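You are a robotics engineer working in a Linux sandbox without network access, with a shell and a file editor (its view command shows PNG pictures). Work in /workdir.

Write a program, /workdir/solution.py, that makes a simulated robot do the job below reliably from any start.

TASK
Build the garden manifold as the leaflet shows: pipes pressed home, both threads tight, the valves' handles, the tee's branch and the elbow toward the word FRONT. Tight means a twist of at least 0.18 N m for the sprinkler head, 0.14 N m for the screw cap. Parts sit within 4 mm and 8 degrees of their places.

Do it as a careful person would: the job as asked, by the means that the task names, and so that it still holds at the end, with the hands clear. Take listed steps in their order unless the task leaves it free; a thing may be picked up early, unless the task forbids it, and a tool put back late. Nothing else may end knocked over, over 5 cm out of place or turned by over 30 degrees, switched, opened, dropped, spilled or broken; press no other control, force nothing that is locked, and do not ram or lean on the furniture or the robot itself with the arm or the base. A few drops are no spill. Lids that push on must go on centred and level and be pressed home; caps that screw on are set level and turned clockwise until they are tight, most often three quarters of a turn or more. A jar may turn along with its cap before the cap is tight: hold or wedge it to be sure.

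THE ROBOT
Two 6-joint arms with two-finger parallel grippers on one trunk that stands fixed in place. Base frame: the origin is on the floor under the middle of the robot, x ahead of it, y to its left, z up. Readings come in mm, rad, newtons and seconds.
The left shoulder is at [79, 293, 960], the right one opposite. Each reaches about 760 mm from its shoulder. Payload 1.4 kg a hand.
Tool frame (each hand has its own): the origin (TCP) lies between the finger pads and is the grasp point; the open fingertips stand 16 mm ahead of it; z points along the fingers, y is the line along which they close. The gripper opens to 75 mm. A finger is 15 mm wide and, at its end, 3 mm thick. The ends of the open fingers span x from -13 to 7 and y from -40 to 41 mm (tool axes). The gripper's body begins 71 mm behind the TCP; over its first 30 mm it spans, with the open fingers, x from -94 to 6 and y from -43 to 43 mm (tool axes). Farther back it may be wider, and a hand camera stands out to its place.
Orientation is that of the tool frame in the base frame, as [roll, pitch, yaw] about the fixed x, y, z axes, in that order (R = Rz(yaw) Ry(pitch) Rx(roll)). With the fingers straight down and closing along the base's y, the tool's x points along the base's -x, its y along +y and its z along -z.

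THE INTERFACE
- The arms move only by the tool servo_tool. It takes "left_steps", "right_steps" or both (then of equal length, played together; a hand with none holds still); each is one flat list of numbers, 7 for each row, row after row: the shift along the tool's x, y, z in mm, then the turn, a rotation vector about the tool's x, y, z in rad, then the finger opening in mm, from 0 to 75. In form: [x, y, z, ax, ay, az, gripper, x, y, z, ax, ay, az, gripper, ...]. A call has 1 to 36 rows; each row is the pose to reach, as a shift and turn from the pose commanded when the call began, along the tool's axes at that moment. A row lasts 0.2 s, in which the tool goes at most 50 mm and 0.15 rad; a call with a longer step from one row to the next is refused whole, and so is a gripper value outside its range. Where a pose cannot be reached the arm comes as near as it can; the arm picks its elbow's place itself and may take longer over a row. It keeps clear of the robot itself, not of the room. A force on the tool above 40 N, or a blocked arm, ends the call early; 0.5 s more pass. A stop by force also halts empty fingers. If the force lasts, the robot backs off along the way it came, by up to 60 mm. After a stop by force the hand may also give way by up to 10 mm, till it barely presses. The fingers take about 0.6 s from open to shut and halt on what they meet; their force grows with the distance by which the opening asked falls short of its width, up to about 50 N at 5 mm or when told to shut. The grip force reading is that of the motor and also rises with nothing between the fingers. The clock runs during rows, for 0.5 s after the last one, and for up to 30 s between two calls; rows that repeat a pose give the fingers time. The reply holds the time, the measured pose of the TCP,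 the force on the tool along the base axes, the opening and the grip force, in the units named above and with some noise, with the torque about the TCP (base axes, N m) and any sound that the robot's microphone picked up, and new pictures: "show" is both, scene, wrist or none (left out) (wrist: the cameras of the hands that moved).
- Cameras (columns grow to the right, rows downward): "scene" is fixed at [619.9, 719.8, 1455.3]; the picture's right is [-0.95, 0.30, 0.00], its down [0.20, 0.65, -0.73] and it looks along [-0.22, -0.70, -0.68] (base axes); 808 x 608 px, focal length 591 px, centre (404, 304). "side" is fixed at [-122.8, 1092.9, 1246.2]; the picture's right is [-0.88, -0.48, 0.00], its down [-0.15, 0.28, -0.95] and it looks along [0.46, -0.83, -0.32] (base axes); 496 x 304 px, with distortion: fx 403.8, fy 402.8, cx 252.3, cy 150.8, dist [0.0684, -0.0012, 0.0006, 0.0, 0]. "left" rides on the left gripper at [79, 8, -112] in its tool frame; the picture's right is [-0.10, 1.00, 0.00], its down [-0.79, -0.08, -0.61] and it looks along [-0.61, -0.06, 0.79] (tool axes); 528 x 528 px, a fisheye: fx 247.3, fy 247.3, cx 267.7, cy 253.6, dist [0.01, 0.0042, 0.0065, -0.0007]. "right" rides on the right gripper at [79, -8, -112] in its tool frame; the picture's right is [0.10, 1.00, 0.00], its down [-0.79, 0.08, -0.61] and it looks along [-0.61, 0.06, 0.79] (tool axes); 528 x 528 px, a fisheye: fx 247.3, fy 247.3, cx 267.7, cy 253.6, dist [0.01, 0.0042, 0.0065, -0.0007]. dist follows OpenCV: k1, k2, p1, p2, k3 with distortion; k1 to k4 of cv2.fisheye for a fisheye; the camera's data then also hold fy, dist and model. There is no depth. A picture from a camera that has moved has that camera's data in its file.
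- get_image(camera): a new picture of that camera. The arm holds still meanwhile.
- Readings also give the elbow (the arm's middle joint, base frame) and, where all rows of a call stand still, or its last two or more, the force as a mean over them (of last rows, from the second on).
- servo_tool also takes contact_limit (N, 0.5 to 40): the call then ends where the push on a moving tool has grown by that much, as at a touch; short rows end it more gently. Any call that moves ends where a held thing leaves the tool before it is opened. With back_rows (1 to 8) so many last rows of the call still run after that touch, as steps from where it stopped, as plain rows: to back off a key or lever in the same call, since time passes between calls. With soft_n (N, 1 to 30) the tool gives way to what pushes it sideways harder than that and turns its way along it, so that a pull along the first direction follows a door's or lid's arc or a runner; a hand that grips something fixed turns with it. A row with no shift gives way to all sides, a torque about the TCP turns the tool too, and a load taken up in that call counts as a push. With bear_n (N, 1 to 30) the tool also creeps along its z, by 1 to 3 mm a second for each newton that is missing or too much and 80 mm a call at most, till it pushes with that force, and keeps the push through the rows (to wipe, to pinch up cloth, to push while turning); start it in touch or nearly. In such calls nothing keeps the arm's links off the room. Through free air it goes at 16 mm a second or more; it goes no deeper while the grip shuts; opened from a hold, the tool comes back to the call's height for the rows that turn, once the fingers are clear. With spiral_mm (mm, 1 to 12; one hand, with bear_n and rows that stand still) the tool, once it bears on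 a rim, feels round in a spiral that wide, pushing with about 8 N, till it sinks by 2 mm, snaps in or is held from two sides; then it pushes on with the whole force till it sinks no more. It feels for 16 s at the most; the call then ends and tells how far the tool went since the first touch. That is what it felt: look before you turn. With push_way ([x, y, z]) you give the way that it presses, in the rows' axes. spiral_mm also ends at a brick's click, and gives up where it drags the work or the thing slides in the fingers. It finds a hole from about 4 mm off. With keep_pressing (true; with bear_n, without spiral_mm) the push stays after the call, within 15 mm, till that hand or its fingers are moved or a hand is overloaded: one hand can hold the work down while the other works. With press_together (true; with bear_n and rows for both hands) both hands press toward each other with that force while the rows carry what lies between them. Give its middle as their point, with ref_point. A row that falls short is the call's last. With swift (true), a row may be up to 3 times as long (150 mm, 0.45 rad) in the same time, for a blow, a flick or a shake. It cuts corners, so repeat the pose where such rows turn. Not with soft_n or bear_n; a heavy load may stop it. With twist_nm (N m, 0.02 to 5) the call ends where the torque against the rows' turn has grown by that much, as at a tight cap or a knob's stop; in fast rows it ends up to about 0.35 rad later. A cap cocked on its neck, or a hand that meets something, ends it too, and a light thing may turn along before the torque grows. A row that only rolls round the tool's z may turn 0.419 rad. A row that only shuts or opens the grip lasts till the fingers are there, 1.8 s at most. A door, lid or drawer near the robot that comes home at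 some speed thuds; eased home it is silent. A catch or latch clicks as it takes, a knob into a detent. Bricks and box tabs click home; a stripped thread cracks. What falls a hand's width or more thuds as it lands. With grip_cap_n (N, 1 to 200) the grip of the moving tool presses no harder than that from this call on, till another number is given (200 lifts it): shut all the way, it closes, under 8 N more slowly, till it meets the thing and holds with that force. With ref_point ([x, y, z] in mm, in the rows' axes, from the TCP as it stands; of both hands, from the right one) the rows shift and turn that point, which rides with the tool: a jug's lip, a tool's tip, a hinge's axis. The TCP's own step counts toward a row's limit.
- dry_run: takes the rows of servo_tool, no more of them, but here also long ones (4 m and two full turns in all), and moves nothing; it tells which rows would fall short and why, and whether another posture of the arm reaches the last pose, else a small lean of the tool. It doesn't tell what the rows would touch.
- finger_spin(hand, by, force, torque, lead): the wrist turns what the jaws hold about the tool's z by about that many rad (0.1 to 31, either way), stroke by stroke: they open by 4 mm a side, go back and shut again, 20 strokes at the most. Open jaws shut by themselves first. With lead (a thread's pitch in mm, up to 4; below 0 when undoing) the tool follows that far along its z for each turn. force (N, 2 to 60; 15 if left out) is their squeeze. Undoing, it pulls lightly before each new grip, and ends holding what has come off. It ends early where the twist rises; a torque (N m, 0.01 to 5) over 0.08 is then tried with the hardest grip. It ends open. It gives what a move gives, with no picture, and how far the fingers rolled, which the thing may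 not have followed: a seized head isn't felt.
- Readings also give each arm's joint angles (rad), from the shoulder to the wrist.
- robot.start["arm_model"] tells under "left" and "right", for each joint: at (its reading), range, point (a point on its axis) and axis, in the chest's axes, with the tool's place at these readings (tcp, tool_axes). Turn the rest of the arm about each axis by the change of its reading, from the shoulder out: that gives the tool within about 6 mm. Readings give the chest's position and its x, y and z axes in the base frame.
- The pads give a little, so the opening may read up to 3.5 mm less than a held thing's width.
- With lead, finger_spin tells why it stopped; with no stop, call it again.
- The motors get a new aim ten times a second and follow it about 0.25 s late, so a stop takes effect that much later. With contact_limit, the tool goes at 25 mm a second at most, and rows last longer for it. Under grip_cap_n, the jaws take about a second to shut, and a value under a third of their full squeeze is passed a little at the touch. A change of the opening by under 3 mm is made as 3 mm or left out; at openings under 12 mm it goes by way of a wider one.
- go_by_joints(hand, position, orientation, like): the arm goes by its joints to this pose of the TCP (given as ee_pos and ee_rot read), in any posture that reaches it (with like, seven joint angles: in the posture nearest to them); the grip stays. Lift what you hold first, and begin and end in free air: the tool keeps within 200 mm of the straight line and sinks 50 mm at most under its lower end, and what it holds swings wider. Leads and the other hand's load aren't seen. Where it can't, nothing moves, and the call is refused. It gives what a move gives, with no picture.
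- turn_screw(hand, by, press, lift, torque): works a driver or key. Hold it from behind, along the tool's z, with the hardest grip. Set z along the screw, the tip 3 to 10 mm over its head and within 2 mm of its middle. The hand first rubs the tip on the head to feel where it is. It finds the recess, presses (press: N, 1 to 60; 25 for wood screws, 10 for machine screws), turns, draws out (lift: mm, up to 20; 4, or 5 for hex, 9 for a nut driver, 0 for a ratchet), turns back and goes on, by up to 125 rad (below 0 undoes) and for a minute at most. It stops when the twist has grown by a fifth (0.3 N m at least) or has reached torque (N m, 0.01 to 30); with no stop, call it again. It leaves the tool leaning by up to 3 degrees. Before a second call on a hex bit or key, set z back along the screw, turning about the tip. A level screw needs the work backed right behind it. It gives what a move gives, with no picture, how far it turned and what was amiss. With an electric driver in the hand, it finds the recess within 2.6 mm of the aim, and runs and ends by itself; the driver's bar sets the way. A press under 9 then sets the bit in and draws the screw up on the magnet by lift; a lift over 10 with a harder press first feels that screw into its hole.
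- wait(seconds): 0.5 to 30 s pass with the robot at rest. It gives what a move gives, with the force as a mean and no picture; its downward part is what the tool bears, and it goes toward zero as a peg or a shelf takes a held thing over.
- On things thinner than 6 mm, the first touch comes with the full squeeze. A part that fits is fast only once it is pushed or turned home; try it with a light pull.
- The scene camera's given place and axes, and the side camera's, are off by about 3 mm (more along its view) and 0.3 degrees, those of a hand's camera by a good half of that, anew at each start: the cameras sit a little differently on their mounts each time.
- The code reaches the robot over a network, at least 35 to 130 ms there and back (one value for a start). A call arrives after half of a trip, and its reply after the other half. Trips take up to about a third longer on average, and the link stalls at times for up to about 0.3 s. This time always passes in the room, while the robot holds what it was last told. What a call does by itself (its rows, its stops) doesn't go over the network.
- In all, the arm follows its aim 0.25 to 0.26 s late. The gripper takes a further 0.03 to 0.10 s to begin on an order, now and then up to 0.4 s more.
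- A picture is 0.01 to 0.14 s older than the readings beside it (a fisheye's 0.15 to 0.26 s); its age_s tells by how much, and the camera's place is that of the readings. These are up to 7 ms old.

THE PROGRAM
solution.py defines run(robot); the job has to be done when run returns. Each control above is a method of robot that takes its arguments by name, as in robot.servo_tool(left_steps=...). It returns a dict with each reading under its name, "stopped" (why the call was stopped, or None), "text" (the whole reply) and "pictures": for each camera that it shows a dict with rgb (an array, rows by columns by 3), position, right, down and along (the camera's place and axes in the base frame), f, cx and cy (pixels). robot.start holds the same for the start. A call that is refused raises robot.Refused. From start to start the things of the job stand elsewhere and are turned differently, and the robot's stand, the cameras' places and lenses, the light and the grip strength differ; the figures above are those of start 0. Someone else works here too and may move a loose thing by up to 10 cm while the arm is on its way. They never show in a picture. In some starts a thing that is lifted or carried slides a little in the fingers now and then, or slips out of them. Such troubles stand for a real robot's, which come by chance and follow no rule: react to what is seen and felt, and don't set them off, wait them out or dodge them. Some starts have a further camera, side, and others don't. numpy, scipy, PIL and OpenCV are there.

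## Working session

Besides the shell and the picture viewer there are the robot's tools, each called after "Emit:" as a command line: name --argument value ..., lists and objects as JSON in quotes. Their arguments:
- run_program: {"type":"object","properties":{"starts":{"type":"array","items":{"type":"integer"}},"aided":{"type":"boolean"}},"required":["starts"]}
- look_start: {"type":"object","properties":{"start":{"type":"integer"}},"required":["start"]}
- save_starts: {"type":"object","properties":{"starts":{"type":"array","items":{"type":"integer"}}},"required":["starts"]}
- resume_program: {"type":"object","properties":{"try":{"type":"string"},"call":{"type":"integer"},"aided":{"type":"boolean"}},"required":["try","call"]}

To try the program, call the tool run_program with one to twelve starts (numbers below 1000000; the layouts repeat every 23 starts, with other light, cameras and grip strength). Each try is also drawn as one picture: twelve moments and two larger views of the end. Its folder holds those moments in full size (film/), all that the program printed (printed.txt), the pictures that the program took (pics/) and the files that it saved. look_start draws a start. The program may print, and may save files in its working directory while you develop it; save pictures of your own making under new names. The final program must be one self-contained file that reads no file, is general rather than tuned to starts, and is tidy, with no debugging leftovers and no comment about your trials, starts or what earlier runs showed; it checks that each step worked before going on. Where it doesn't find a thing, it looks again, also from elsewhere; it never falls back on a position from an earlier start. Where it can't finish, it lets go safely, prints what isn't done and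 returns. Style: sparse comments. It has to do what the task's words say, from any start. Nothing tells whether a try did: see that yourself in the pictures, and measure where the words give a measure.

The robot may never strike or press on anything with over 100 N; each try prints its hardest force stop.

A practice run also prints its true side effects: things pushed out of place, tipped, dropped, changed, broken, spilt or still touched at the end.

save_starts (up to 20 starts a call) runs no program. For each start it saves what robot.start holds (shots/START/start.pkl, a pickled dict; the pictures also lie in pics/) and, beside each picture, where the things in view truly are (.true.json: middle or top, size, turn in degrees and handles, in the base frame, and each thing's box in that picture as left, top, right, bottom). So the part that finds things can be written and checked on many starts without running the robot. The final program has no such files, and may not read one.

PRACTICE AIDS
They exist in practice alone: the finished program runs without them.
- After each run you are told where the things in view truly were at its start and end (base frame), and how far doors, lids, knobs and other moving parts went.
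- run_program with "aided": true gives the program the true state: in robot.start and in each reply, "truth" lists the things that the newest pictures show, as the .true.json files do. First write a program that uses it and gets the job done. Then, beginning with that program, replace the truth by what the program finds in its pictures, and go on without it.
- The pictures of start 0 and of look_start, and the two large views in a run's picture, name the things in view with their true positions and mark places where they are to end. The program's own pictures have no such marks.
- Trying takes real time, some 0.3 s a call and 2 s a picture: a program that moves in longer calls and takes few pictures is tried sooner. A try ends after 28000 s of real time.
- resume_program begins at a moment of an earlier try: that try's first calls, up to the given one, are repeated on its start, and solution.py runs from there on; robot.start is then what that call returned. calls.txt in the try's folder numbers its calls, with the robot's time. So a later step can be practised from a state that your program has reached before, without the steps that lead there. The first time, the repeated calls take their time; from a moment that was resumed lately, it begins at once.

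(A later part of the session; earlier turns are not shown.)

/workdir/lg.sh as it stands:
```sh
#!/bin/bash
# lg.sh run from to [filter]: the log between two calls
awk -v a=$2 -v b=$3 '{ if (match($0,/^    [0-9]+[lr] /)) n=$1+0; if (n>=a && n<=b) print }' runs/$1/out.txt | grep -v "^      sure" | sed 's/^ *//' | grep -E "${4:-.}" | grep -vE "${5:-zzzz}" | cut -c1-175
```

Emit:
run_program --starts '[184,188,191,192,193,196,197,199,200,201,203,205]' --aided true

```text
start 184: the program ran to its end; ended at 2881 s after 1236 calls; force stops 0; side effects: none; picture: runs/035_start184/film.png
truly, at the start (base frame, mm): manifold header middle [564.0, 48.0, 767.0], turned -90.0 degrees; threaded adaptor middle [486.0, -223.0, 752.0], turned -66.0 degrees; rubber washer middle [427.0, -256.0, 738.0], turned -90.0 degrees; blue-handled stop valve middle [602.0, -256.0, 768.0], turned -90.0 degrees; red-handled stop valve middle [602.0, -311.0, 768.0], turned -90.0 degrees; banded tee middle [611.0, -382.0, 768.0], turned 145.0 degrees; hose tail middle [519.0, -283.0, 756.0], turned -90.0 degrees; spout elbow middle [504.0, -338.0, 756.0], turned -90.0 degrees; stop end middle [465.0, -448.0, 733.0], turned 1.0 degrees; long pipe middle [594.0, 411.0, 786.0], turned -92.0 degrees; short pipe middle [531.0, 412.0, 769.0], turned -92.0 degrees; short pipe middle [480.0, 337.0, 740.0], turned 29.0 degrees; long pipe middle [559.0, 348.0, 786.0], turned -92.0 degrees; sprinkler head middle [427.0, -311.0, 751.0], turned -90.0 degrees; screw cap middle [521.0, -427.0, 736.0], turned 167.0 degrees; stub pipe middle [405.0, 416.0, 760.0], turned -92.0 degrees
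truly, at the end (base frame, mm): manifold header middle [554.0, 49.0, 767.0], turned -92.0 degrees; threaded adaptor middle [561.0, 219.0, 885.0], turned -42.0 degrees; rubber washer middle [560.0, 219.0, 896.0], turned -15.0 degrees; blue-handled stop valve middle [548.0, 134.0, 866.0], turned -93.0 degrees; red-handled stop valve middle [545.0, 49.0, 866.0], turned -93.0 degrees; banded tee middle [538.0, -35.0, 901.0], turned -93.0 degrees; hose tail middle [558.0, 134.0, 947.0], turned -15.0 degrees; spout elbow middle [541.0, 49.0, 946.0], turned -93.0 degrees; stop end middle [552.0, -36.0, 969.0], turned 64.0 degrees; long pipe middle [551.0, -36.0, 828.0], turned -139.0 degrees; short pipe middle [558.0, 134.0, 810.0], turned -115.0 degrees; short pipe middle [554.0, 49.0, 810.0], turned 107.0 degrees; long pipe middle [561.0, 219.0, 828.0], turned -81.0 degrees; sprinkler head middle [561.0, 219.0, 920.0], turned -10.0 degrees; screw cap middle [548.0, -121.0, 811.0], turned -121.0 degrees; stub pipe middle [557.0, 134.0, 912.0], turned -123.0 degrees
troubles [('blue valve', 1), ('washer', 1), ('sprinkler head', 1)] skipped None open []

start 188: the program ran to its end; ended at 2712 s after 1173 calls; force stops 0; side effects: none; picture: runs/035_start188/film.png
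truly, at the start (base frame, mm): manifold header middle [533.0, 53.0, 767.0], turned -91.0 degrees; threaded adaptor middle [420.0, -157.0, 743.0], turned -44.0 degrees; rubber washer middle [427.0, -256.0, 738.0], turned -90.0 degrees; blue-handled stop valve middle [602.0, -256.0, 768.0], turned -90.0 degrees; red-handled stop valve middle [602.0, -311.0, 768.0], turned -90.0 degrees; banded tee middle [598.0, -366.0, 768.0], turned -90.0 degrees; hose tail middle [478.0, -236.0, 756.0], turned 126.0 degrees; spout elbow middle [504.0, -338.0, 756.0], turned -90.0 degrees; stop end middle [379.0, -444.0, 733.0], turned 150.0 degrees; long pipe middle [611.0, 418.0, 786.0], turned -90.0 degrees; short pipe middle [548.0, 418.0, 769.0], turned -90.0 degrees; short pipe middle [515.0, 355.0, 769.0], turned -90.0 degrees; long pipe middle [578.0, 354.0, 786.0], turned -90.0 degrees; sprinkler head middle [427.0, -311.0, 751.0], turned -90.0 degrees; screw cap middle [438.0, -380.0, 738.0], turned -179.0 degrees; stub pipe middle [422.0, 419.0, 760.0], turned -90.0 degrees
truly, at the end (base frame, mm): manifold header middle [531.0, 53.0, 767.0], turned -91.0 degrees; threaded adaptor middle [536.0, 223.0, 885.0], turned 27.0 degrees; rubber washer middle [535.0, 223.0, 896.0], turned -38.0 degrees; blue-handled stop valve middle [525.0, 139.0, 866.0], turned -96.0 degrees; red-handled stop valve middle [522.0, 53.0, 866.0], turned -91.0 degrees; banded tee middle [516.0, -31.0, 901.0], turned -93.0 degrees; hose tail middle [534.0, 138.0, 947.0], turned 169.0 degrees; spout elbow middle [518.0, 53.0, 946.0], turned -88.0 degrees; stop end middle [529.0, -32.0, 969.0], turned -5.0 degrees; long pipe middle [529.0, -32.0, 828.0], turned -123.0 degrees; short pipe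 middle [531.0, 53.0, 810.0], turned -133.0 degrees; short pipe middle [534.0, 138.0, 810.0], turned -105.0 degrees; long pipe middle [536.0, 223.0, 828.0], turned -74.0 degrees; sprinkler head middle [536.0, 223.0, 920.0], turned -57.0 degrees; screw cap middle [527.0, -117.0, 811.0], turned 149.0 degrees; stub pipe middle [533.0, 138.0, 912.0], turned -122.0 degrees
troubles [('stop end', 6)] skipped None open []

start 191: the program ran to its end; ended at 3267 s after 1304 calls; force stops 0; side effects: none; picture: runs/035_start191/film.png
truly, at the start (base frame, mm): manifold header middle [441.0, 121.0, 767.0], turned -90.0 degrees; threaded adaptor middle [314.0, -100.0, 743.0], turned -88.0 degrees; rubber washer middle [327.0, -205.0, 738.0], turned -90.0 degrees; blue-handled stop valve middle [502.0, -206.0, 768.0], turned -90.0 degrees; red-handled stop valve middle [502.0, -260.0, 768.0], turned -90.0 degrees; banded tee middle [498.0, -316.0, 768.0], turned -90.0 degrees; hose tail middle [419.0, -233.0, 756.0], turned -90.0 degrees; spout elbow middle [404.0, -288.0, 756.0], turned -90.0 degrees; stop end middle [495.0, -386.0, 733.0], turned -176.0 degrees; long pipe middle [521.0, 472.0, 786.0], turned -91.0 degrees; short pipe middle [458.0, 473.0, 769.0], turned -91.0 degrees; short pipe middle [423.0, 410.0, 769.0], turned -91.0 degrees; long pipe middle [486.0, 408.0, 786.0], turned -91.0 degrees; sprinkler head middle [327.0, -260.0, 751.0], turned -90.0 degrees; screw cap middle [328.0, -332.0, 738.0], turned -45.0 degrees; stub pipe middle [336.0, 440.0, 740.0], turned -53.0 degrees
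truly, at the end (base frame, mm): manifold header middle [441.0, 121.0, 767.0], turned -90.0 degrees; threaded adaptor middle [440.0, 291.0, 885.0], turned -36.0 degrees; rubber washer middle [440.0, 291.0, 896.0], turned -25.0 degrees; blue-handled stop valve middle [432.0, 206.0, 866.0], turned -90.0 degrees; red-handled stop valve middle [432.0, 122.0, 866.0], turned -100.0 degrees; banded tee middle [429.0, 35.0, 901.0], turned -88.0 degrees; hose tail middle [441.0, 206.0, 947.0], turned -23.0 degrees; spout elbow middle [428.0, 120.0, 946.0], turned -88.0 degrees; stop end middle [442.0, 36.0, 969.0], turned 24.0 degrees; long pipe middle [442.0, 36.0, 828.0], turned -130.0 degrees; short pipe middle [441.0, 121.0, 810.0], turned -119.0 degrees; short pipe middle [441.0, 206.0, 810.0], turned -97.0 degrees; long pipe middle [440.0, 291.0, 828.0], turned -68.0 degrees; sprinkler head middle [440.0, 291.0, 920.0], turned 56.0 degrees; screw cap middle [443.0, -49.0, 811.0], turned 61.0 degrees; stub pipe middle [442.0, 36.0, 947.0], turned 137.0 degrees
troubles [('blue valve', 1), ('red valve', 12), ('stub pipe', 1)] skipped ['red valve'] open ['red valve']

start 192: the program ran to its end; ended at 2955 s after 893 calls; force stops 0; side effects: none; picture: runs/035_start192/film.png
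truly, at the start (base frame, mm): manifold header middle [509.0, 115.0, 767.0], turned -95.0 degrees; threaded adaptor middle [378.0, -100.0, 743.0], turned -50.0 degrees; rubber washer middle [377.0, -206.0, 738.0], turned -90.0 degrees; blue-handled stop valve middle [552.0, -206.0, 768.0], turned -90.0 degrees; red-handled stop valve middle [552.0, -261.0, 768.0], turned -90.0 degrees; banded tee middle [548.0, -316.0, 768.0], turned -90.0 degrees; hose tail middle [469.0, -233.0, 756.0], turned -90.0 degrees; spout elbow middle [454.0, -288.0, 756.0], turned -90.0 degrees; stop end middle [365.0, -319.0, 744.0], turned 167.0 degrees; long pipe middle [544.0, 460.0, 786.0], turned -90.0 degrees; short pipe middle [481.0, 460.0, 769.0], turned -90.0 degrees; short pipe middle [448.0, 396.0, 769.0], turned -90.0 degrees; long pipe middle [511.0, 396.0, 786.0], turned -90.0 degrees; sprinkler head middle [377.0, -261.0, 751.0], turned -90.0 degrees; screw cap middle [404.0, -377.0, 736.0], turned -150.0 degrees; stub pipe middle [355.0, 459.0, 760.0], turned -90.0 degrees
truly, at the end (base frame, mm): manifold header middle [509.0, 115.0, 767.0], turned -95.0 degrees; threaded adaptor middle [525.0, 284.0, 885.0], turned 28.0 degrees; rubber washer middle [525.0, 284.0, 896.0], turned -40.0 degrees; blue-handled stop valve middle [508.0, 201.0, 866.0], turned -98.0 degrees; red-handled stop valve middle [500.0, 116.0, 866.0], turned -98.0 degrees; banded tee middle [487.0, 31.0, 901.0], turned -95.0 degrees; hose tail middle [516.0, 199.0, 947.0], turned -54.0 degrees; spout elbow middle [495.0, 115.0, 946.0], turned -93.0 degrees; stop end middle [501.0, 30.0, 969.0], turned -138.0 degrees; long pipe middle [501.0, 30.0, 828.0], turned -137.0 degrees; short pipe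 middle [509.0, 115.0, 810.0], turned -135.0 degrees; short pipe middle [517.0, 199.0, 810.0], turned -103.0 degrees; long pipe middle [525.0, 284.0, 828.0], turned -80.0 degrees; sprinkler head middle [525.0, 284.0, 925.0], turned -12.0 degrees; screw cap middle [493.0, -55.0, 811.0], turned -18.0 degrees; stub pipe middle [517.0, 199.0, 912.0], turned -127.0 degrees
troubles [('adaptor', 14), ('sprinkler head', 3)] skipped ['adaptor'] open ['adaptor', 'washer', 'sprinkler head']

start 193: the program ran to its end; ended at 1981 s after 877 calls; force stops 0; side effects: none; picture: runs/035_start193/film.png
truly, at the start (base frame, mm): manifold header middle [499.0, -37.0, 767.0], turned -93.0 degrees; threaded adaptor middle [438.0, -327.0, 752.0], turned -46.0 degrees; rubber washer middle [377.0, -356.0, 738.0], turned -90.0 degrees; blue-handled stop valve middle [552.0, -356.0, 768.0], turned -90.0 degrees; red-handled stop valve middle [552.0, -411.0, 768.0], turned -90.0 degrees; banded tee middle [548.0, -466.0, 768.0], turned -90.0 degrees; hose tail middle [469.0, -383.0, 756.0], turned -90.0 degrees; spout elbow middle [454.0, -438.0, 756.0], turned -90.0 degrees; stop end middle [325.0, -291.0, 734.0], turned -124.0 degrees; long pipe middle [559.0, 312.0, 786.0], turned -90.0 degrees; short pipe middle [496.0, 312.0, 769.0], turned -90.0 degrees; short pipe middle [463.0, 248.0, 769.0], turned -90.0 degrees; long pipe middle [526.0, 248.0, 786.0], turned -90.0 degrees; sprinkler head middle [377.0, -411.0, 751.0], turned -90.0 degrees; screw cap middle [391.0, -492.0, 738.0], turned 29.0 degrees; stub pipe middle [370.0, 312.0, 760.0], turned -90.0 degrees
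truly, at the end (base frame, mm): manifold header middle [500.0, -37.0, 767.0], turned -93.0 degrees; threaded adaptor middle [508.0, 132.0, 885.0], turned 30.0 degrees; rubber washer middle [508.0, 132.0, 896.0], turned -100.0 degrees; blue-handled stop valve middle [495.0, 48.0, 866.0], turned -92.0 degrees; red-handled stop valve middle [491.0, -37.0, 866.0], turned -93.0 degrees; banded tee middle [484.0, -122.0, 901.0], turned -93.0 degrees; hose tail middle [504.0, 48.0, 947.0], turned 0.0 degrees; spout elbow middle [487.0, -37.0, 946.0], turned -93.0 degrees; stop end middle [497.0, -122.0, 969.0], turned 155.0 degrees; long pipe middle [497.0, -122.0, 828.0], turned -144.0 degrees; short pipe middle [500.0, -37.0, 810.0], turned -122.0 degrees; short pipe middle [504.0, 47.0, 810.0], turned -120.0 degrees; long pipe middle [508.0, 132.0, 828.0], turned -83.0 degrees; sprinkler head middle [508.0, 132.0, 920.0], turned -48.0 degrees; screw cap middle [493.0, -207.0, 811.0], turned 100.0 degrees; stub pipe middle [500.0, -37.0, 912.0], turned -122.0 degrees
troubles [('stop end', 1)] skipped None open []

start 196: the program ran to its end; ended at 3900 s after 1342 calls; force stops 0; side effects: none; picture: runs/035_start196/film.png
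truly, at the start (base frame, mm): manifold header middle [450.0, -44.0, 767.0], turned -97.0 degrees; threaded adaptor middle [419.0, -328.0, 752.0], turned -90.0 degrees; rubber washer middle [327.0, -356.0, 738.0], turned -90.0 degrees; blue-handled stop valve middle [502.0, -356.0, 768.0], turned -90.0 degrees; red-handled stop valve middle [502.0, -411.0, 768.0], turned -90.0 degrees; banded tee middle [498.0, -466.0, 768.0], turned -90.0 degrees; hose tail middle [419.0, -383.0, 756.0], turned -90.0 degrees; spout elbow middle [404.0, -438.0, 756.0], turned -90.0 degrees; stop end middle [486.0, -576.0, 735.0], turned 155.0 degrees; long pipe middle [523.0, 327.0, 786.0], turned -88.0 degrees; short pipe middle [472.0, 299.0, 740.0], turned -69.0 degrees; short pipe middle [429.0, 260.0, 769.0], turned -88.0 degrees; long pipe middle [491.0, 262.0, 786.0], turned -88.0 degrees; sprinkler head middle [327.0, -411.0, 751.0], turned -90.0 degrees; screw cap middle [327.0, -466.0, 738.0], turned -90.0 degrees; stub pipe middle [334.0, 322.0, 760.0], turned -88.0 degrees
truly, at the end (base frame, mm): manifold header middle [461.0, -48.0, 767.0], turned -94.0 degrees; threaded adaptor middle [474.0, 122.0, 885.0], turned 8.0 degrees; rubber washer middle [474.0, 122.0, 896.0], turned 34.0 degrees; blue-handled stop valve middle [459.0, 39.0, 866.0], turned -99.0 degrees; red-handled stop valve middle [452.0, -47.0, 866.0], turned -95.0 degrees; banded tee middle [442.0, -131.0, 901.0], turned -94.0 degrees; hose tail middle [467.0, 37.0, 947.0], turned -8.0 degrees; spout elbow middle [447.0, -47.0, 946.0], turned -93.0 degrees; stop end middle [455.0, -132.0, 969.0], turned -53.0 degrees; long pipe middle [455.0, -132.0, 828.0], turned -149.0 degrees; short pipe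 middle [461.0, -48.0, 810.0], turned -150.0 degrees; short pipe middle [467.0, 37.0, 810.0], turned -108.0 degrees; long pipe middle [474.0, 122.0, 828.0], turned -93.0 degrees; sprinkler head middle [474.0, 122.0, 920.0], turned -75.0 degrees; screw cap middle [448.0, -217.0, 811.0], turned 3.0 degrees; stub pipe middle [461.0, -48.0, 912.0], turned -114.0 degrees
troubles [('elbow', 3), ('stop end', 1)] skipped None open []

start 197: the program ran to its end; ended at 3901 s after 1710 calls; force stops 0; side effects: none; picture: runs/035_start197/film.png
truly, at the start (base frame, mm): manifold header middle [530.0, 102.0, 767.0], turned -90.0 degrees; threaded adaptor middle [423.0, -98.0, 743.0], turned 105.0 degrees; rubber washer middle [377.0, -205.0, 738.0], turned -90.0 degrees; blue-handled stop valve middle [552.0, -206.0, 768.0], turned -90.0 degrees; red-handled stop valve middle [552.0, -260.0, 768.0], turned -90.0 degrees; banded tee middle [548.0, -316.0, 768.0], turned -90.0 degrees; hose tail middle [469.0, -233.0, 756.0], turned -90.0 degrees; spout elbow middle [454.0, -288.0, 756.0], turned -90.0 degrees; stop end middle [359.0, -307.0, 744.0], turned 17.0 degrees; long pipe middle [558.0, 473.0, 786.0], turned -84.0 degrees; short pipe middle [495.0, 466.0, 769.0], turned -84.0 degrees; short pipe middle [469.0, 399.0, 769.0], turned -84.0 degrees; long pipe middle [532.0, 406.0, 786.0], turned -84.0 degrees; sprinkler head middle [377.0, -260.0, 751.0], turned -90.0 degrees; screw cap middle [423.0, -380.0, 735.0], turned -80.0 degrees; stub pipe middle [370.0, 453.0, 760.0], turned -84.0 degrees
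truly, at the end (base frame, mm): manifold header middle [520.0, 101.0, 767.0], turned -93.0 degrees; threaded adaptor middle [529.0, 271.0, 885.0], turned 141.0 degrees; rubber washer middle [541.0, 268.0, 896.0], turned -44.0 degrees; blue-handled stop valve middle [515.0, 187.0, 866.0], turned -93.0 degrees; red-handled stop valve middle [511.0, 103.0, 866.0], turned -102.0 degrees; banded tee middle [502.0, 16.0, 901.0], turned -89.0 degrees; hose tail middle [524.0, 186.0, 947.0], turned -47.0 degrees; spout elbow middle [506.0, 102.0, 946.0], turned -93.0 degrees; stop end middle [360.0, -306.0, 744.0], turned 18.0 degrees; long pipe middle [515.0, 16.0, 828.0], turned -126.0 degrees; short pipe middle [520.0, 101.0, 810.0], turned -119.0 degrees; short pipe middle [524.0, 186.0, 810.0], turned -99.0 degrees; long pipe middle [529.0, 271.0, 828.0], turned -84.0 degrees; sprinkler head middle [529.0, 271.0, 920.0], turned -38.0 degrees; screw cap middle [511.0, -68.0, 811.0], turned 4.0 degrees; stub pipe middle [520.0, 101.0, 912.0], turned -134.0 degrees
troubles [('elbow', 1), ('stop end', 5)] skipped None open ['stop end']

start 199: the program ran to its end; ended at 1874 s after 806 calls; force stops 0; side effects: none; picture: runs/035_start199/film.png
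truly, at the start (base frame, mm): manifold header middle [381.0, 65.0, 767.0], turned 113.0 degrees; threaded adaptor middle [390.0, -208.0, 752.0], turned 7.0 degrees; rubber washer middle [327.0, -256.0, 738.0], turned -90.0 degrees; blue-handled stop valve middle [502.0, -256.0, 768.0], turned -90.0 degrees; red-handled stop valve middle [502.0, -311.0, 768.0], turned -90.0 degrees; banded tee middle [498.0, -366.0, 768.0], turned -90.0 degrees; hose tail middle [419.0, -283.0, 756.0], turned -90.0 degrees; spout elbow middle [404.0, -338.0, 756.0], turned -90.0 degrees; stop end middle [409.0, -415.0, 744.0], turned 96.0 degrees; long pipe middle [512.0, 423.0, 786.0], turned -86.0 degrees; short pipe middle [468.0, 411.0, 740.0], turned 41.0 degrees; short pipe middle [421.0, 353.0, 769.0], turned -86.0 degrees; long pipe middle [484.0, 357.0, 786.0], turned -86.0 degrees; sprinkler head middle [327.0, -311.0, 751.0], turned -90.0 degrees; screw cap middle [327.0, -366.0, 738.0], turned -90.0 degrees; stub pipe middle [324.0, 410.0, 760.0], turned -86.0 degrees
truly, at the end (base frame, mm): manifold header middle [381.0, 65.0, 767.0], turned 113.0 degrees; threaded adaptor middle [448.0, -91.0, 885.0], turned 40.0 degrees; rubber washer middle [447.0, -91.0, 896.0], turned -133.0 degrees; blue-handled stop valve middle [423.0, -10.0, 866.0], turned 113.0 degrees; red-handled stop valve middle [389.0, 69.0, 866.0], turned 111.0 degrees; banded tee middle [360.0, 149.0, 901.0], turned 112.0 degrees; hose tail middle [414.0, -13.0, 947.0], turned -101.0 degrees; spout elbow middle [394.0, 71.0, 946.0], turned 113.0 degrees; stop end middle [348.0, 143.0, 969.0], turned 113.0 degrees; long pipe middle [348.0, 143.0, 828.0], turned -113.0 degrees; short pipe middle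 [381.0, 65.0, 810.0], turned -154.0 degrees; short pipe middle [414.0, -13.0, 810.0], turned -102.0 degrees; long pipe middle [448.0, -91.0, 828.0], turned -125.0 degrees; sprinkler head middle [448.0, -91.0, 920.0], turned -81.0 degrees; screw cap middle [314.0, 222.0, 811.0], turned -62.0 degrees; stub pipe middle [381.0, 65.0, 912.0], turned -137.0 degrees
troubles [] skipped None open []

start 200: the program ran to its end; ended at 2915 s after 1226 calls; force stops 0; side effects: none; picture: runs/035_start200/film.png
truly, at the start (base frame, mm): manifold header middle [570.0, 10.0, 767.0], turned -90.0 degrees; threaded adaptor middle [460.0, -191.0, 743.0], turned 162.0 degrees; rubber washer middle [427.0, -306.0, 738.0], turned -90.0 degrees; blue-handled stop valve middle [602.0, -306.0, 768.0], turned -90.0 degrees; red-handled stop valve middle [602.0, -361.0, 768.0], turned -90.0 degrees; banded tee middle [598.0, -416.0, 768.0], turned -90.0 degrees; hose tail middle [519.0, -333.0, 756.0], turned -90.0 degrees; spout elbow middle [493.0, -421.0, 742.0], turned 113.0 degrees; stop end middle [567.0, -461.0, 744.0], turned 81.0 degrees; long pipe middle [590.0, 375.0, 786.0], turned -87.0 degrees; short pipe middle [512.0, 389.0, 740.0], turned -36.0 degrees; short pipe middle [498.0, 306.0, 769.0], turned -87.0 degrees; long pipe middle [561.0, 309.0, 786.0], turned -87.0 degrees; sprinkler head middle [427.0, -361.0, 751.0], turned -90.0 degrees; screw cap middle [417.0, -465.0, 738.0], turned 69.0 degrees; stub pipe middle [402.0, 365.0, 760.0], turned -87.0 degrees
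truly, at the end (base frame, mm): manifold header middle [564.0, 10.0, 767.0], turned -92.0 degrees; threaded adaptor middle [569.0, 179.0, 885.0], turned 180.0 degrees; rubber washer middle [568.0, 179.0, 896.0], turned 9.0 degrees; blue-handled stop valve middle [557.0, 94.0, 866.0], turned -90.0 degrees; red-handled stop valve middle [555.0, 10.0, 866.0], turned -93.0 degrees; banded tee middle [548.0, -76.0, 901.0], turned -88.0 degrees; hose tail middle [566.0, 94.0, 947.0], turned 13.0 degrees; spout elbow middle [550.0, 10.0, 946.0], turned -90.0 degrees; stop end middle [561.0, -76.0, 969.0], turned 125.0 degrees; long pipe middle [561.0, -75.0, 828.0], turned -178.0 degrees; short pipe middle [564.0, 10.0, 810.0], turned -156.0 degrees; short pipe middle [566.0, 94.0, 810.0], turned -111.0 degrees; long pipe middle [569.0, 179.0, 828.0], turned -89.0 degrees; sprinkler head middle [569.0, 179.0, 920.0], turned -5.0 degrees; screw cap middle [559.0, -160.0, 811.0], turned 127.0 degrees; stub pipe middle [561.0, -76.0, 947.0], turned -89.0 degrees
troubles [] skipped None open []

start 201: the program ran to its end; ended at 1898 s after 833 calls; force stops 0; side effects: none; picture: runs/035_start201/film.png
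truly, at the start (base frame, mm): manifold header middle [418.0, -41.0, 767.0], turned -84.0 degrees; threaded adaptor middle [501.0, -313.0, 752.0], turned -92.0 degrees; rubber washer middle [331.0, -351.0, 738.0], turned -94.0 degrees; blue-handled stop valve middle [506.0, -362.0, 768.0], turned -94.0 degrees; red-handled stop valve middle [502.0, -417.0, 768.0], turned -94.0 degrees; banded tee middle [495.0, -471.0, 768.0], turned -94.0 degrees; hose tail middle [421.0, -384.0, 756.0], turned -94.0 degrees; spout elbow middle [403.0, -438.0, 756.0], turned -94.0 degrees; stop end middle [490.0, -516.0, 744.0], turned -106.0 degrees; long pipe middle [524.0, 328.0, 786.0], turned -89.0 degrees; short pipe middle [461.0, 327.0, 769.0], turned -89.0 degrees; short pipe middle [429.0, 263.0, 769.0], turned -89.0 degrees; long pipe middle [492.0, 264.0, 786.0], turned -89.0 degrees; sprinkler head middle [328.0, -405.0, 751.0], turned -94.0 degrees; screw cap middle [281.0, -453.0, 736.0], turned 154.0 degrees; stub pipe middle [335.0, 325.0, 760.0], turned -89.0 degrees
truly, at the end (base frame, mm): manifold header middle [418.0, -42.0, 767.0], turned -84.0 degrees; threaded adaptor middle [400.0, 127.0, 885.0], turned -67.0 degrees; rubber washer middle [400.0, 127.0, 896.0], turned -146.0 degrees; blue-handled stop valve middle [400.0, 42.0, 866.0], turned -84.0 degrees; red-handled stop valve middle [409.0, -43.0, 866.0], turned -83.0 degrees; banded tee middle [413.0, -128.0, 901.0], turned -84.0 degrees; hose tail middle [409.0, 43.0, 947.0], turned -14.0 degrees; spout elbow middle [405.0, -43.0, 946.0], turned -83.0 degrees; stop end middle [427.0, -127.0, 969.0], turned -61.0 degrees; long pipe middle [427.0, -126.0, 828.0], turned 175.0 degrees; short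 pipe middle [418.0, -42.0, 810.0], turned -126.0 degrees; short pipe middle [409.0, 43.0, 810.0], turned -113.0 degrees; long pipe middle [400.0, 127.0, 828.0], turned -103.0 degrees; sprinkler head middle [400.0, 127.0, 920.0], turned -32.0 degrees; screw cap middle [436.0, -211.0, 811.0], turned -148.0 degrees; stub pipe middle [418.0, -42.0, 912.0], turned -143.0 degrees
troubles [('washer', 1)] skipped None open []

start 203: the program ran to its end; ended at 2923 s after 909 calls; force stops 0; side effects: none; picture: runs/035_start203/film.png
truly, at the start (base frame, mm): manifold header middle [451.0, -87.0, 767.0], turned -84.0 degrees; threaded adaptor middle [419.0, -378.0, 752.0], turned -90.0 degrees; rubber washer middle [327.0, -406.0, 738.0], turned -90.0 degrees; blue-handled stop valve middle [502.0, -406.0, 768.0], turned -90.0 degrees; red-handled stop valve middle [502.0, -461.0, 768.0], turned -90.0 degrees; banded tee middle [498.0, -516.0, 768.0], turned -90.0 degrees; hose tail middle [419.0, -433.0, 756.0], turned -90.0 degrees; spout elbow middle [404.0, -488.0, 756.0], turned -90.0 degrees; stop end middle [360.0, -590.0, 733.0], turned -2.0 degrees; long pipe middle [509.0, 262.0, 786.0], turned -90.0 degrees; short pipe middle [446.0, 262.0, 769.0], turned -90.0 degrees; short pipe middle [413.0, 198.0, 769.0], turned -90.0 degrees; long pipe middle [476.0, 198.0, 786.0], turned -90.0 degrees; sprinkler head middle [327.0, -461.0, 751.0], turned -90.0 degrees; screw cap middle [501.0, -581.0, 735.0], turned -138.0 degrees; stub pipe middle [320.0, 262.0, 760.0], turned -90.0 degrees
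truly, at the end (base frame, mm): manifold header middle [450.0, -87.0, 767.0], turned -84.0 degrees; threaded adaptor middle [328.0, 47.0, 743.0], turned 19.0 degrees; rubber washer middle [329.0, 47.0, 754.0], turned 15.0 degrees; blue-handled stop valve middle [433.0, -4.0, 866.0], turned -83.0 degrees; red-handled stop valve middle [441.0, -88.0, 866.0], turned -84.0 degrees; banded tee middle [446.0, -173.0, 901.0], turned -84.0 degrees; hose tail middle [442.0, -3.0, 947.0], turned 21.0 degrees; spout elbow middle [437.0, -88.0, 946.0], turned -85.0 degrees; stop end middle [459.0, -172.0, 969.0], turned 50.0 degrees; long pipe middle [459.0, -172.0, 828.0], turned -146.0 degrees; short pipe middle [450.0, -87.0, 810.0], turned -160.0 degrees; short pipe middle [442.0, -3.0, 810.0], turned -114.0 degrees; long pipe middle [433.0, 82.0, 828.0], turned -84.0 degrees; sprinkler head middle [328.0, 47.0, 783.0], turned -15.0 degrees; screw cap middle [467.0, -256.0, 811.0], turned -66.0 degrees; stub pipe middle [450.0, -87.0, 912.0], turned -159.0 degrees
troubles [('adaptor', 14), ('sprinkler head', 1)] skipped ['adaptor'] open ['adaptor', 'washer', 'sprinkler head']

start 205: the program ran to its end; ended at 3071 s after 1117 calls; force stops 0; side effects: none; picture: runs/035_start205/film.png
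truly, at the start (base frame, mm): manifold header middle [449.0, -43.0, 767.0], turned -84.0 degrees; threaded adaptor middle [396.0, -320.0, 752.0], turned 89.0 degrees; rubber washer middle [327.0, -356.0, 738.0], turned -90.0 degrees; blue-handled stop valve middle [502.0, -356.0, 768.0], turned -90.0 degrees; red-handled stop valve middle [502.0, -411.0, 768.0], turned -90.0 degrees; banded tee middle [498.0, -466.0, 768.0], turned -90.0 degrees; hose tail middle [419.0, -383.0, 756.0], turned -90.0 degrees; spout elbow middle [404.0, -438.0, 756.0], turned -90.0 degrees; stop end middle [394.0, -551.0, 733.0], turned -179.0 degrees; long pipe middle [509.0, 329.0, 786.0], turned -84.0 degrees; short pipe middle [446.0, 323.0, 769.0], turned -84.0 degrees; short pipe middle [403.0, 269.0, 740.0], turned -64.0 degrees; long pipe middle [482.0, 262.0, 786.0], turned -84.0 degrees; sprinkler head middle [327.0, -411.0, 751.0], turned -90.0 degrees; screw cap middle [300.0, -462.0, 738.0], turned 95.0 degrees; stub pipe middle [320.0, 311.0, 760.0], turned -84.0 degrees
truly, at the end (base frame, mm): manifold header middle [450.0, -44.0, 767.0], turned -84.0 degrees; threaded adaptor middle [432.0, 125.0, 885.0], turned 127.0 degrees; rubber washer middle [432.0, 125.0, 896.0], turned 5.0 degrees; blue-handled stop valve middle [523.0, 20.0, 737.0], turned -5.0 degrees; red-handled stop valve middle [441.0, -45.0, 866.0], turned -84.0 degrees; banded tee middle [446.0, -130.0, 901.0], turned -83.0 degrees; hose tail middle [340.0, 67.0, 747.0], turned 44.0 degrees; spout elbow middle [437.0, -45.0, 946.0], turned -84.0 degrees; stop end middle [459.0, -129.0, 969.0], turned -6.0 degrees; long pipe middle [459.0, -128.0, 828.0], turned -170.0 degrees; short pipe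 middle [441.0, 41.0, 810.0], turned -138.0 degrees; short pipe middle [450.0, -44.0, 810.0], turned -170.0 degrees; long pipe middle [432.0, 125.0, 828.0], turned -94.0 degrees; sprinkler head middle [432.0, 125.0, 920.0], turned -87.0 degrees; screw cap middle [468.0, -213.0, 811.0], turned 177.0 degrees; stub pipe middle [450.0, -44.0, 912.0], turned -95.0 degrees
troubles [('washer', 1), ('hose tail', 12)] skipped ['hose tail'] open ['hose tail']
```

```bash
cd /workdir; for r in 184 188 191 192 193 196 197 201 203 205; do echo "== $r"; grep -E "TROUBLE|SKIPPED" runs/035_start$r/out.txt | cut -c1-110; done
```

```text
== 184
!!TROUBLE enter 412 the right arm was stopped on its way
!!TROUBLE leave 552 the washer is not seen in its place
!!TROUBLE reach_for 560 the sprinkler head is not where it was
== 188
!!TROUBLE grab 1070 the fingers missed the stop end
== 191
!!TROUBLE enter 339 the left arm was stopped on its way
!!TROUBLE reach_for 1102 the left arm has fallen short
!!TROUBLE regrip 1245 no way to take hold of the red valve
!!TROUBLE regrip 1249 no way to take hold of the red valve
!!TROUBLE regrip 1253 no way to take hold of the red valve
!!TROUBLE regrip 1257 no way to take hold of the red valve
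!!TROUBLE regrip 1261 no way to take hold of the red valve
!!TROUBLE regrip 1265 no way to take hold of the red valve
!!TROUBLE regrip 1269 no way to take hold of the red valve
!!TROUBLE regrip 1273 no way to take hold of the red valve
!!TROUBLE regrip 1277 no way to take hold of the red valve
!!TROUBLE regrip 1281 no way to take hold of the red valve
!!TROUBLE regrip 1285 no way to take hold of the red valve
!!TROUBLE regrip 1289 no way to take hold of the red valve
!!SKIPPED red valve 2 no way to take hold of the red valve
== 192
!!TROUBLE screw_tight 487 no way to hold the adaptor and turn the sprinkler head
!!TROUBLE screw_tight 492 no way to hold the adaptor and turn the sprinkler head
!!TROUBLE screw_tight 496 no way to hold the adaptor and turn the sprinkler head
!!TROUBLE seek 559 the adaptor was not found
!!TROUBLE seek 589 the adaptor was not found
!!TROUBLE seek 621 the adaptor was not found
!!TROUBLE seek 667 the adaptor was not found
!!SKIPPED adaptor 0 the adaptor was not found
== 193
!!TROUBLE reach_for 841 the right arm has fallen short
== 196
!!TROUBLE enter 1007 the elbow does not go into its place
!!TROUBLE reach_for 1158 no clear way for the right arm
== 197
!!TROUBLE press_home 1559 out of reach of the right arm
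!!TROUBLE grab 1700 the fingers missed the stop end
== 201
!!TROUBLE leave 445 the washer is not seen in its place
== 203
!!TROUBLE enter 488 the adaptor is not seen in its place
!!TROUBLE seek 555 the adaptor was not found
!!TROUBLE reach_for 593 the adaptor is not where it was
!!TROUBLE seek 626 the adaptor was not found
!!TROUBLE seek 664 the adaptor was not found
!!TROUBLE seek 703 the adaptor was not found
!!SKIPPED adaptor 0 the adaptor was not found
== 205
!!TROUBLE seat_washer 430 the washer has not caught on the thread
!!TROUBLE press_home 787 the hose tail sticks on its way in
!!TROUBLE enter 798 the stub pipe is not seen in its place
!!TROUBLE enter 828 the stub pipe is not seen in its place
!!TROUBLE enter 837 the stub pipe is not seen in its place
!!TROUBLE enter 872 the stub pipe is not seen in its place
!!TROUBLE enter 881 the stub pipe is not seen in its place
!!TROUBLE enter 913 the stub pipe is not seen in its place
!!TROUBLE enter 924 the stub pipe is not seen in its place
!!TROUBLE enter 959 the stub pipe is not seen in its place
!!TROUBLE enter 968 the stub pipe is not seen in its place
!!TROUBLE enter 1002 the stub pipe is not seen in its place
!!TROUBLE enter 1011 the stub pipe is not seen in its place
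!!SKIPPED hose tail 1 the stub pipe is not seen in its place
```

```bash
cd /workdir && ./lg.sh 035_start205 768 802 | cut -c1-230
```

```text
768r _go2<enter g25.8 F(0 -1 1) Tz-0.03 miss(0.7 -1.1 8.1) lean0.7 hand(-5.6 -0.1 -2.4) s57 T(-3.2 0.9 0.0) t1 y-11.0 |48 T(-0.1 0.6 0.7) t0 y-84.0
769l second_look<enter g74.9 F(1 0 -0) Tz0.04 miss(0.6 -1.2 8.1) lean0.7 hand(-5.5 -0.1 -2.5) s68 T(-3.2 0.9 0.0) t1 y-11.0 |67 T(-0.0 0.6 0.7) t0 y-84.0
770r _go2<enter g25.8 F(1 1 0) Tz-0.01 miss(0.3 -0.6 6.4) lean0.9
771r touch<enter g25.8 F(2 2 1) Tz-0.03 miss(0.2 -0.4 -0.9) lean0.6
772r touch<enter g25.8 F(1 2 4) Tz-0.01 miss(-0.3 -1.3 -2.6) lean0.7
773r _go2<enter g25.8 F(2 2 -0) Tz0.02 miss(-1.6 -1.4 -0.4) lean1.4
774r _go2<enter g25.8 F(2 1 -1) Tz0.03 miss(-2.1 -1.2 -0.3) lean1.7
775r _go2<enter g25.8 F(2 1 0) Tz0.03 miss(-0.9 0.0 -0.1) lean1.5
776r touch<enter g25.8 F(1 1 2) Tz-0.01 miss(0.9 1.5 -0.6) lean0.7
777r touch<enter g25.8 F(1 2 4) Tz0.00 miss(-0.9 0.3 -4.2) lean1.1
778r _go2<enter g25.8 F(2 1 0) Tz-0.02 miss(-0.8 0.1 -0.1) lean1.5
779r _go2<enter g25.8 F(2 1 -1) Tz0.00 miss(-0.8 0.5 -0.9) lean1.7
780r _go2<enter g25.8 F(1 2 -0) Tz0.03 miss(0.2 0.7 1.2) lean1.4
781r touch<enter g25.8 F(2 -0 1) Tz-0.03 miss(0.6 0.6 -3.3) lean1.1
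>press_home #781 t=1796 
782r touch<sink g25.8 F(-0 1 5) Tz0.00 miss(2.1 1.3 -4.3) lean1.4
783r touch<sink g25.8 F(-2 -2 10) Tz-0.01 miss(1.4 1.1 -6.6) lean1.3
784r touch<sink g25.8 F(-3 -2 14) Tz0.00 miss(0.9 0.6 -8.4) lean1.1
785r review_guided<sink g25.8 F(-2 -2 14) Tz0.01 miss(0.5 0.5 -5.5) lean1.1 hand(-4.9 -0.2 -3.4) s51 T(-1.5 1.5 1.0) t2 y-11.0 |63 T(1.4 1.2 0.8) t0 y-84.0
786l second_look<review_guided g74.9 F(1 0 0) Tz0.00 miss(0.7 0.8 -5.5) lean1.0 hand(-5.4 -0.2 -2.8) s77 T(-2.9 0.8 1.1) t2 y-11.0 |58 T(0.4 1.0 0.8) t0 y-84.0
787r _go2<back_out g25.8 F(-1 -1 -2) Tz-0.02 miss(-0.3 0.5 18.3) lean1.3
(raised: the hose tail sticks on its way in)
!!TROUBLE press_home 787 the hose tail sticks on its way in
>recover #787 t=1807 
788r _go2<recover g25.8 F(-2 -0 -2) Tz-0.02 miss(-0.1 -0.9 34.1) lean1.5
789l travel<park g74.9 F(-1 -0 -0) Tz0.01 miss(-0.1 -0.9 34.1) lean1.5
790r travel<park g25.8 F(-0 -1 -1) Tz-0.01 HEARD thud
>find_header #790 t=1820 
791l travel<try_view g74.9 F(-0 1 -1) Tz-0.03 hand(-5.4 -0.2 -2.8) s0 T(-1.2 1.0 -1.4) t19 y-49.0
>inspect #791 t=1824 
792l travel<try_view g74.9 F(0 0 1) Tz0.03 hand(-5.4 -0.2 -2.8) s0 T(-1.2 1.0 -0.4) t18 y-49.0
793l travel<try_view g74.9 F(-1 -0 0) Tz-0.02 hand(-5.4 -0.2 -2.8) s0 T(-1.2 1.0 -0.3) t18 y-49.0
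fitted blue valve False sure -32 miss (-0.4 0.0 -23.9) askew 0.2  T(89.0 -19.2 -128.1) t92 y-5.0 |  T(0.2 0.6 0.4) t0 y-84.0
>enter #793 t=1834 
794l travel<park g74.9 F(2 1 1) Tz0.00
795r travel<enter g26.0 F(-2 -1 -1) Tz-0.03 miss(1.3 0.4 21.1) lean0.5 hand(-5.4 -0.1 -2.8) s42 T(-2.8 0.6 -0.1) t3 y33.0 |4 T(0.3 0.6 0.4) t0 y-84.0
796l travel<stand_by g74.9 F(0 0 -1) Tz0.00 miss(1.3 0.4 21.1) lean0.5
standby 1.1s dist 271 angle 119
797r watch<review g26.0 F(-2 -2 -2) Tz-0.02 miss(1.3 1.5 21.1) lean2.4 hand(-5.1 -0.0 -2.7) s46 T(-2.7 1.3 -0.1) t3 y33.0 |3 T(0.5 0.7 0.3) t0 y-84.0
798l second_look<watch g74.9 F(0 0 -0) Tz-0.02 miss(1.4 1.7 21.1) lean2.6 hand(-5.3 -0.0 -2.6) s79 T(-2.8 1.1 -0.1) t3 y33.0 |5 T(0.5 0.6 0.4) t0 y-84.0
(raised: the stub pipe is not seen in its place)
!!TROUBLE enter 798 the stub pipe is not seen in its place
>recover #798 t=1856 
799l travel<park g74.9 F(-0 -1 -0) Tz0.02 miss(1.4 1.7 21.1) lean2.6
800r travel<park g26.0 F(0 -0 -0) Tz-0.02
>find_header #800 t=1867 
801l travel<try_view g74.9 F(-1 1 -1) Tz0.02 hand(-5.3 -0.0 -2.6) s0 T(-1.3 1.3 -0.3) t19 y-50.0
>inspect #801 t=1871 
802l travel<try_view g74.9 F(1 0 2) Tz0.03 hand(-5.3 -0.0 -2.6) s0 T(-1.3 1.3 -0.3) t19 y-50.0
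```

```bash
cd /workdir && ./lg.sh 035_start203 462 496 | cut -c1-230
```

```text
462r _go2<close_in g48.0 F(-1 -0 0) Tz-0.01 s56 T(-1.1 4.2 -1.3) t0 y-90.0
463r pinch<grasp g30.8 F(-0 -0 1) Tz0.00
464r pinch<grasp g30.8 F(-1 0 0) Tz0.00
465r _go2<take g30.8 F(0 1 -1) Tz0.00
466r watch<take g30.8 F(0 0 -1) Tz0.03 hand(-2.0 -0.2 1.9) s51 T(-1.7 5.0 -0.6) t0 y-90.0
>enter #466 t=1095 
467r travel<enter g30.8 F(-1 -1 -1) Tz0.03 miss(-3.7 -0.2 17.2) lean0.5 hand(-2.1 -0.2 2.2) s47 T(-2.7 4.3 -0.5) t2 y-9.0 |70 T(0.1 4.2 0.3) t0 y-84.0
468l travel<stand_by g74.8 F(1 0 0) Tz0.01 miss(-3.7 -0.2 17.2) lean0.5
standby 1.3s dist 239 angle 95
469r watch<review g30.8 F(-1 -2 -2) Tz0.02 miss(-3.3 0.5 17.2) lean0.6 hand(-2.1 -0.2 2.4) s49 T(-2.8 4.9 -0.4) t2 y-9.0 |74 T(-0.2 4.3 0.3) t0 y-84.0
470l second_look<watch g74.8 F(1 1 1) Tz-0.01 miss(-3.8 -0.1 17.4) lean0.2 hand(-1.7 -0.2 1.8) s87 T(-2.3 5.6 -0.9) t2 y-9.0 |78 T(0.1 4.4 0.3) t0 y-84.0
471r _go2<enter g30.8 F(-1 -0 -0) Tz0.00 miss(-2.4 2.1 9.4) lean0.2 hand(-1.7 -0.2 1.8) s41 T(-2.7 5.3 -0.7) t2 y-9.0 |58 T(0.1 4.3 0.3) t0 y-84.0
472l second_look<enter g74.8 F(1 -0 1) Tz0.01 miss(-2.5 2.0 9.5) lean0.4 hand(-1.6 -0.2 1.7) s87 T(-2.7 5.3 -0.8) t2 y-9.0 |74 T(0.1 4.3 0.3) t0 y-84.0
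473r _go2<enter g30.8 F(0 1 0) Tz0.01 miss(-0.9 -0.2 5.8) lean0.7
474r _go2<enter g30.8 F(1 2 1) Tz0.00 miss(-1.2 1.5 6.6) lean0.8
475r _go2<enter g30.8 F(2 2 -0) Tz0.01 miss(0.1 -0.4 5.7) lean0.6
476r touch<enter g30.8 F(2 2 0) Tz0.01 miss(0.6 -0.8 -1.8) lean0.6
477r touch<enter g30.8 F(2 1 3) Tz0.03 miss(-0.4 -0.3 -6.2) lean0.7
478r _go2<enter g30.8 F(0 1 0) Tz0.01 miss(0.7 -0.2 6.0) lean0.7
479r _go2<enter g30.8 F(2 2 1) Tz0.02 miss(0.5 -0.1 4.0) lean0.7
480r touch<enter g30.8 F(3 2 0) Tz0.03 miss(0.6 -0.3 -2.9) lean0.7
481r touch<enter g30.8 F(2 1 4) Tz-0.02 miss(0.5 -0.4 -6.1) lean0.7
482r _go2<enter g30.8 F(2 3 1) Tz-0.01 miss(0.5 -0.6 4.2) lean0.9
483r _go2<enter g30.8 F(1 0 0) Tz0.01 miss(-0.2 -0.1 4.2) lean0.8
484r touch<enter g30.8 F(2 1 1) Tz-0.01 miss(-0.7 0.3 -3.0) lean0.7
485r touch<enter g30.8 F(1 1 5) Tz-0.03 miss(-0.7 -0.2 -5.6) lean0.8
486r _go2<enter g30.8 F(-1 -2 -1) Tz0.02 miss(-0.3 -0.1 14.7) lean0.7
487r watch<review g30.8 F(-1 -2 -0) Tz0.01 miss(0.3 0.3 15.1) lean1.4 hand(-1.6 -0.2 1.9) s48 T(-3.2 4.7 -1.0) t0 y-9.0 |10 T(-1.4 4.6 0.3) t0 y-84.0
488l second_look<watch g74.8 F(-0 1 1) Tz0.04 miss(0.2 0.2 14.8) lean1.0 hand(-1.6 -0.2 2.0) s86 T(-3.2 4.6 -0.9) t0 y-9.0 |10 T(-1.1 4.5 0.3) t0 y-84.0
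(raised: the adaptor is not seen in its place)
!!TROUBLE enter 488 the adaptor is not seen in its place
>recover #488 t=1140 
489r _go2<recover g30.8 F(-1 -2 -1) Tz-0.01 miss(-0.1 -1.0 33.4) lean0.9
490l travel<park g74.8 F(-1 -2 -1) Tz-0.01 miss(-0.1 -1.0 33.4) lean0.9
491r travel<park g30.8 F(0 -0 -1) Tz0.00
>find_header #491 t=1153 
492l travel<try_view g74.8 F(-1 2 -2) Tz-0.02 hand(-1.6 -0.2 2.0) s0 T(-4.8 4.7 -0.8) t18 y-61.0
>inspect #492 t=1158 
493l travel<try_view g74.8 F(2 -1 0) Tz0.06 hand(-1.6 -0.2 2.0) s0 T(-4.7 4.7 -0.8) t18 y-61.0
494l travel<try_view g74.8 F(-1 0 -1) Tz0.02 hand(-1.6 -0.2 1.9) s0 T(-3.7 4.7 -0.8) t18 y-61.0
fitted washer False sure -30 miss (-0.3 0.2 -13.9) askew -0.0  T(-178.6 -523.6 103.2) t18 y-41.0 |  T(-1.3 3.8 0.5) t0 y-84.0
fitted adaptor False sure -30 miss (-0.2 0.0 -22.5) askew 0.0  T(-181.6 -523.5 103.0) t18 y-33.0 |  T(-1.3 3.8 0.5) t0 y-84.0
>install #494 t=1167 == adaptor
>put_away #494 t=1167 
>set_down #494 t=1167 sprinkler head R at(294 -70 720) axis(0.0 0.0 1.0) tilt28 reach325 grip(-2 0 23) cost0.2 play16
495l travel<park g74.8 F(2 1 1) Tz0.01
496r travel<set_down g30.8 F(-2 -2 10) Tz0.02
```

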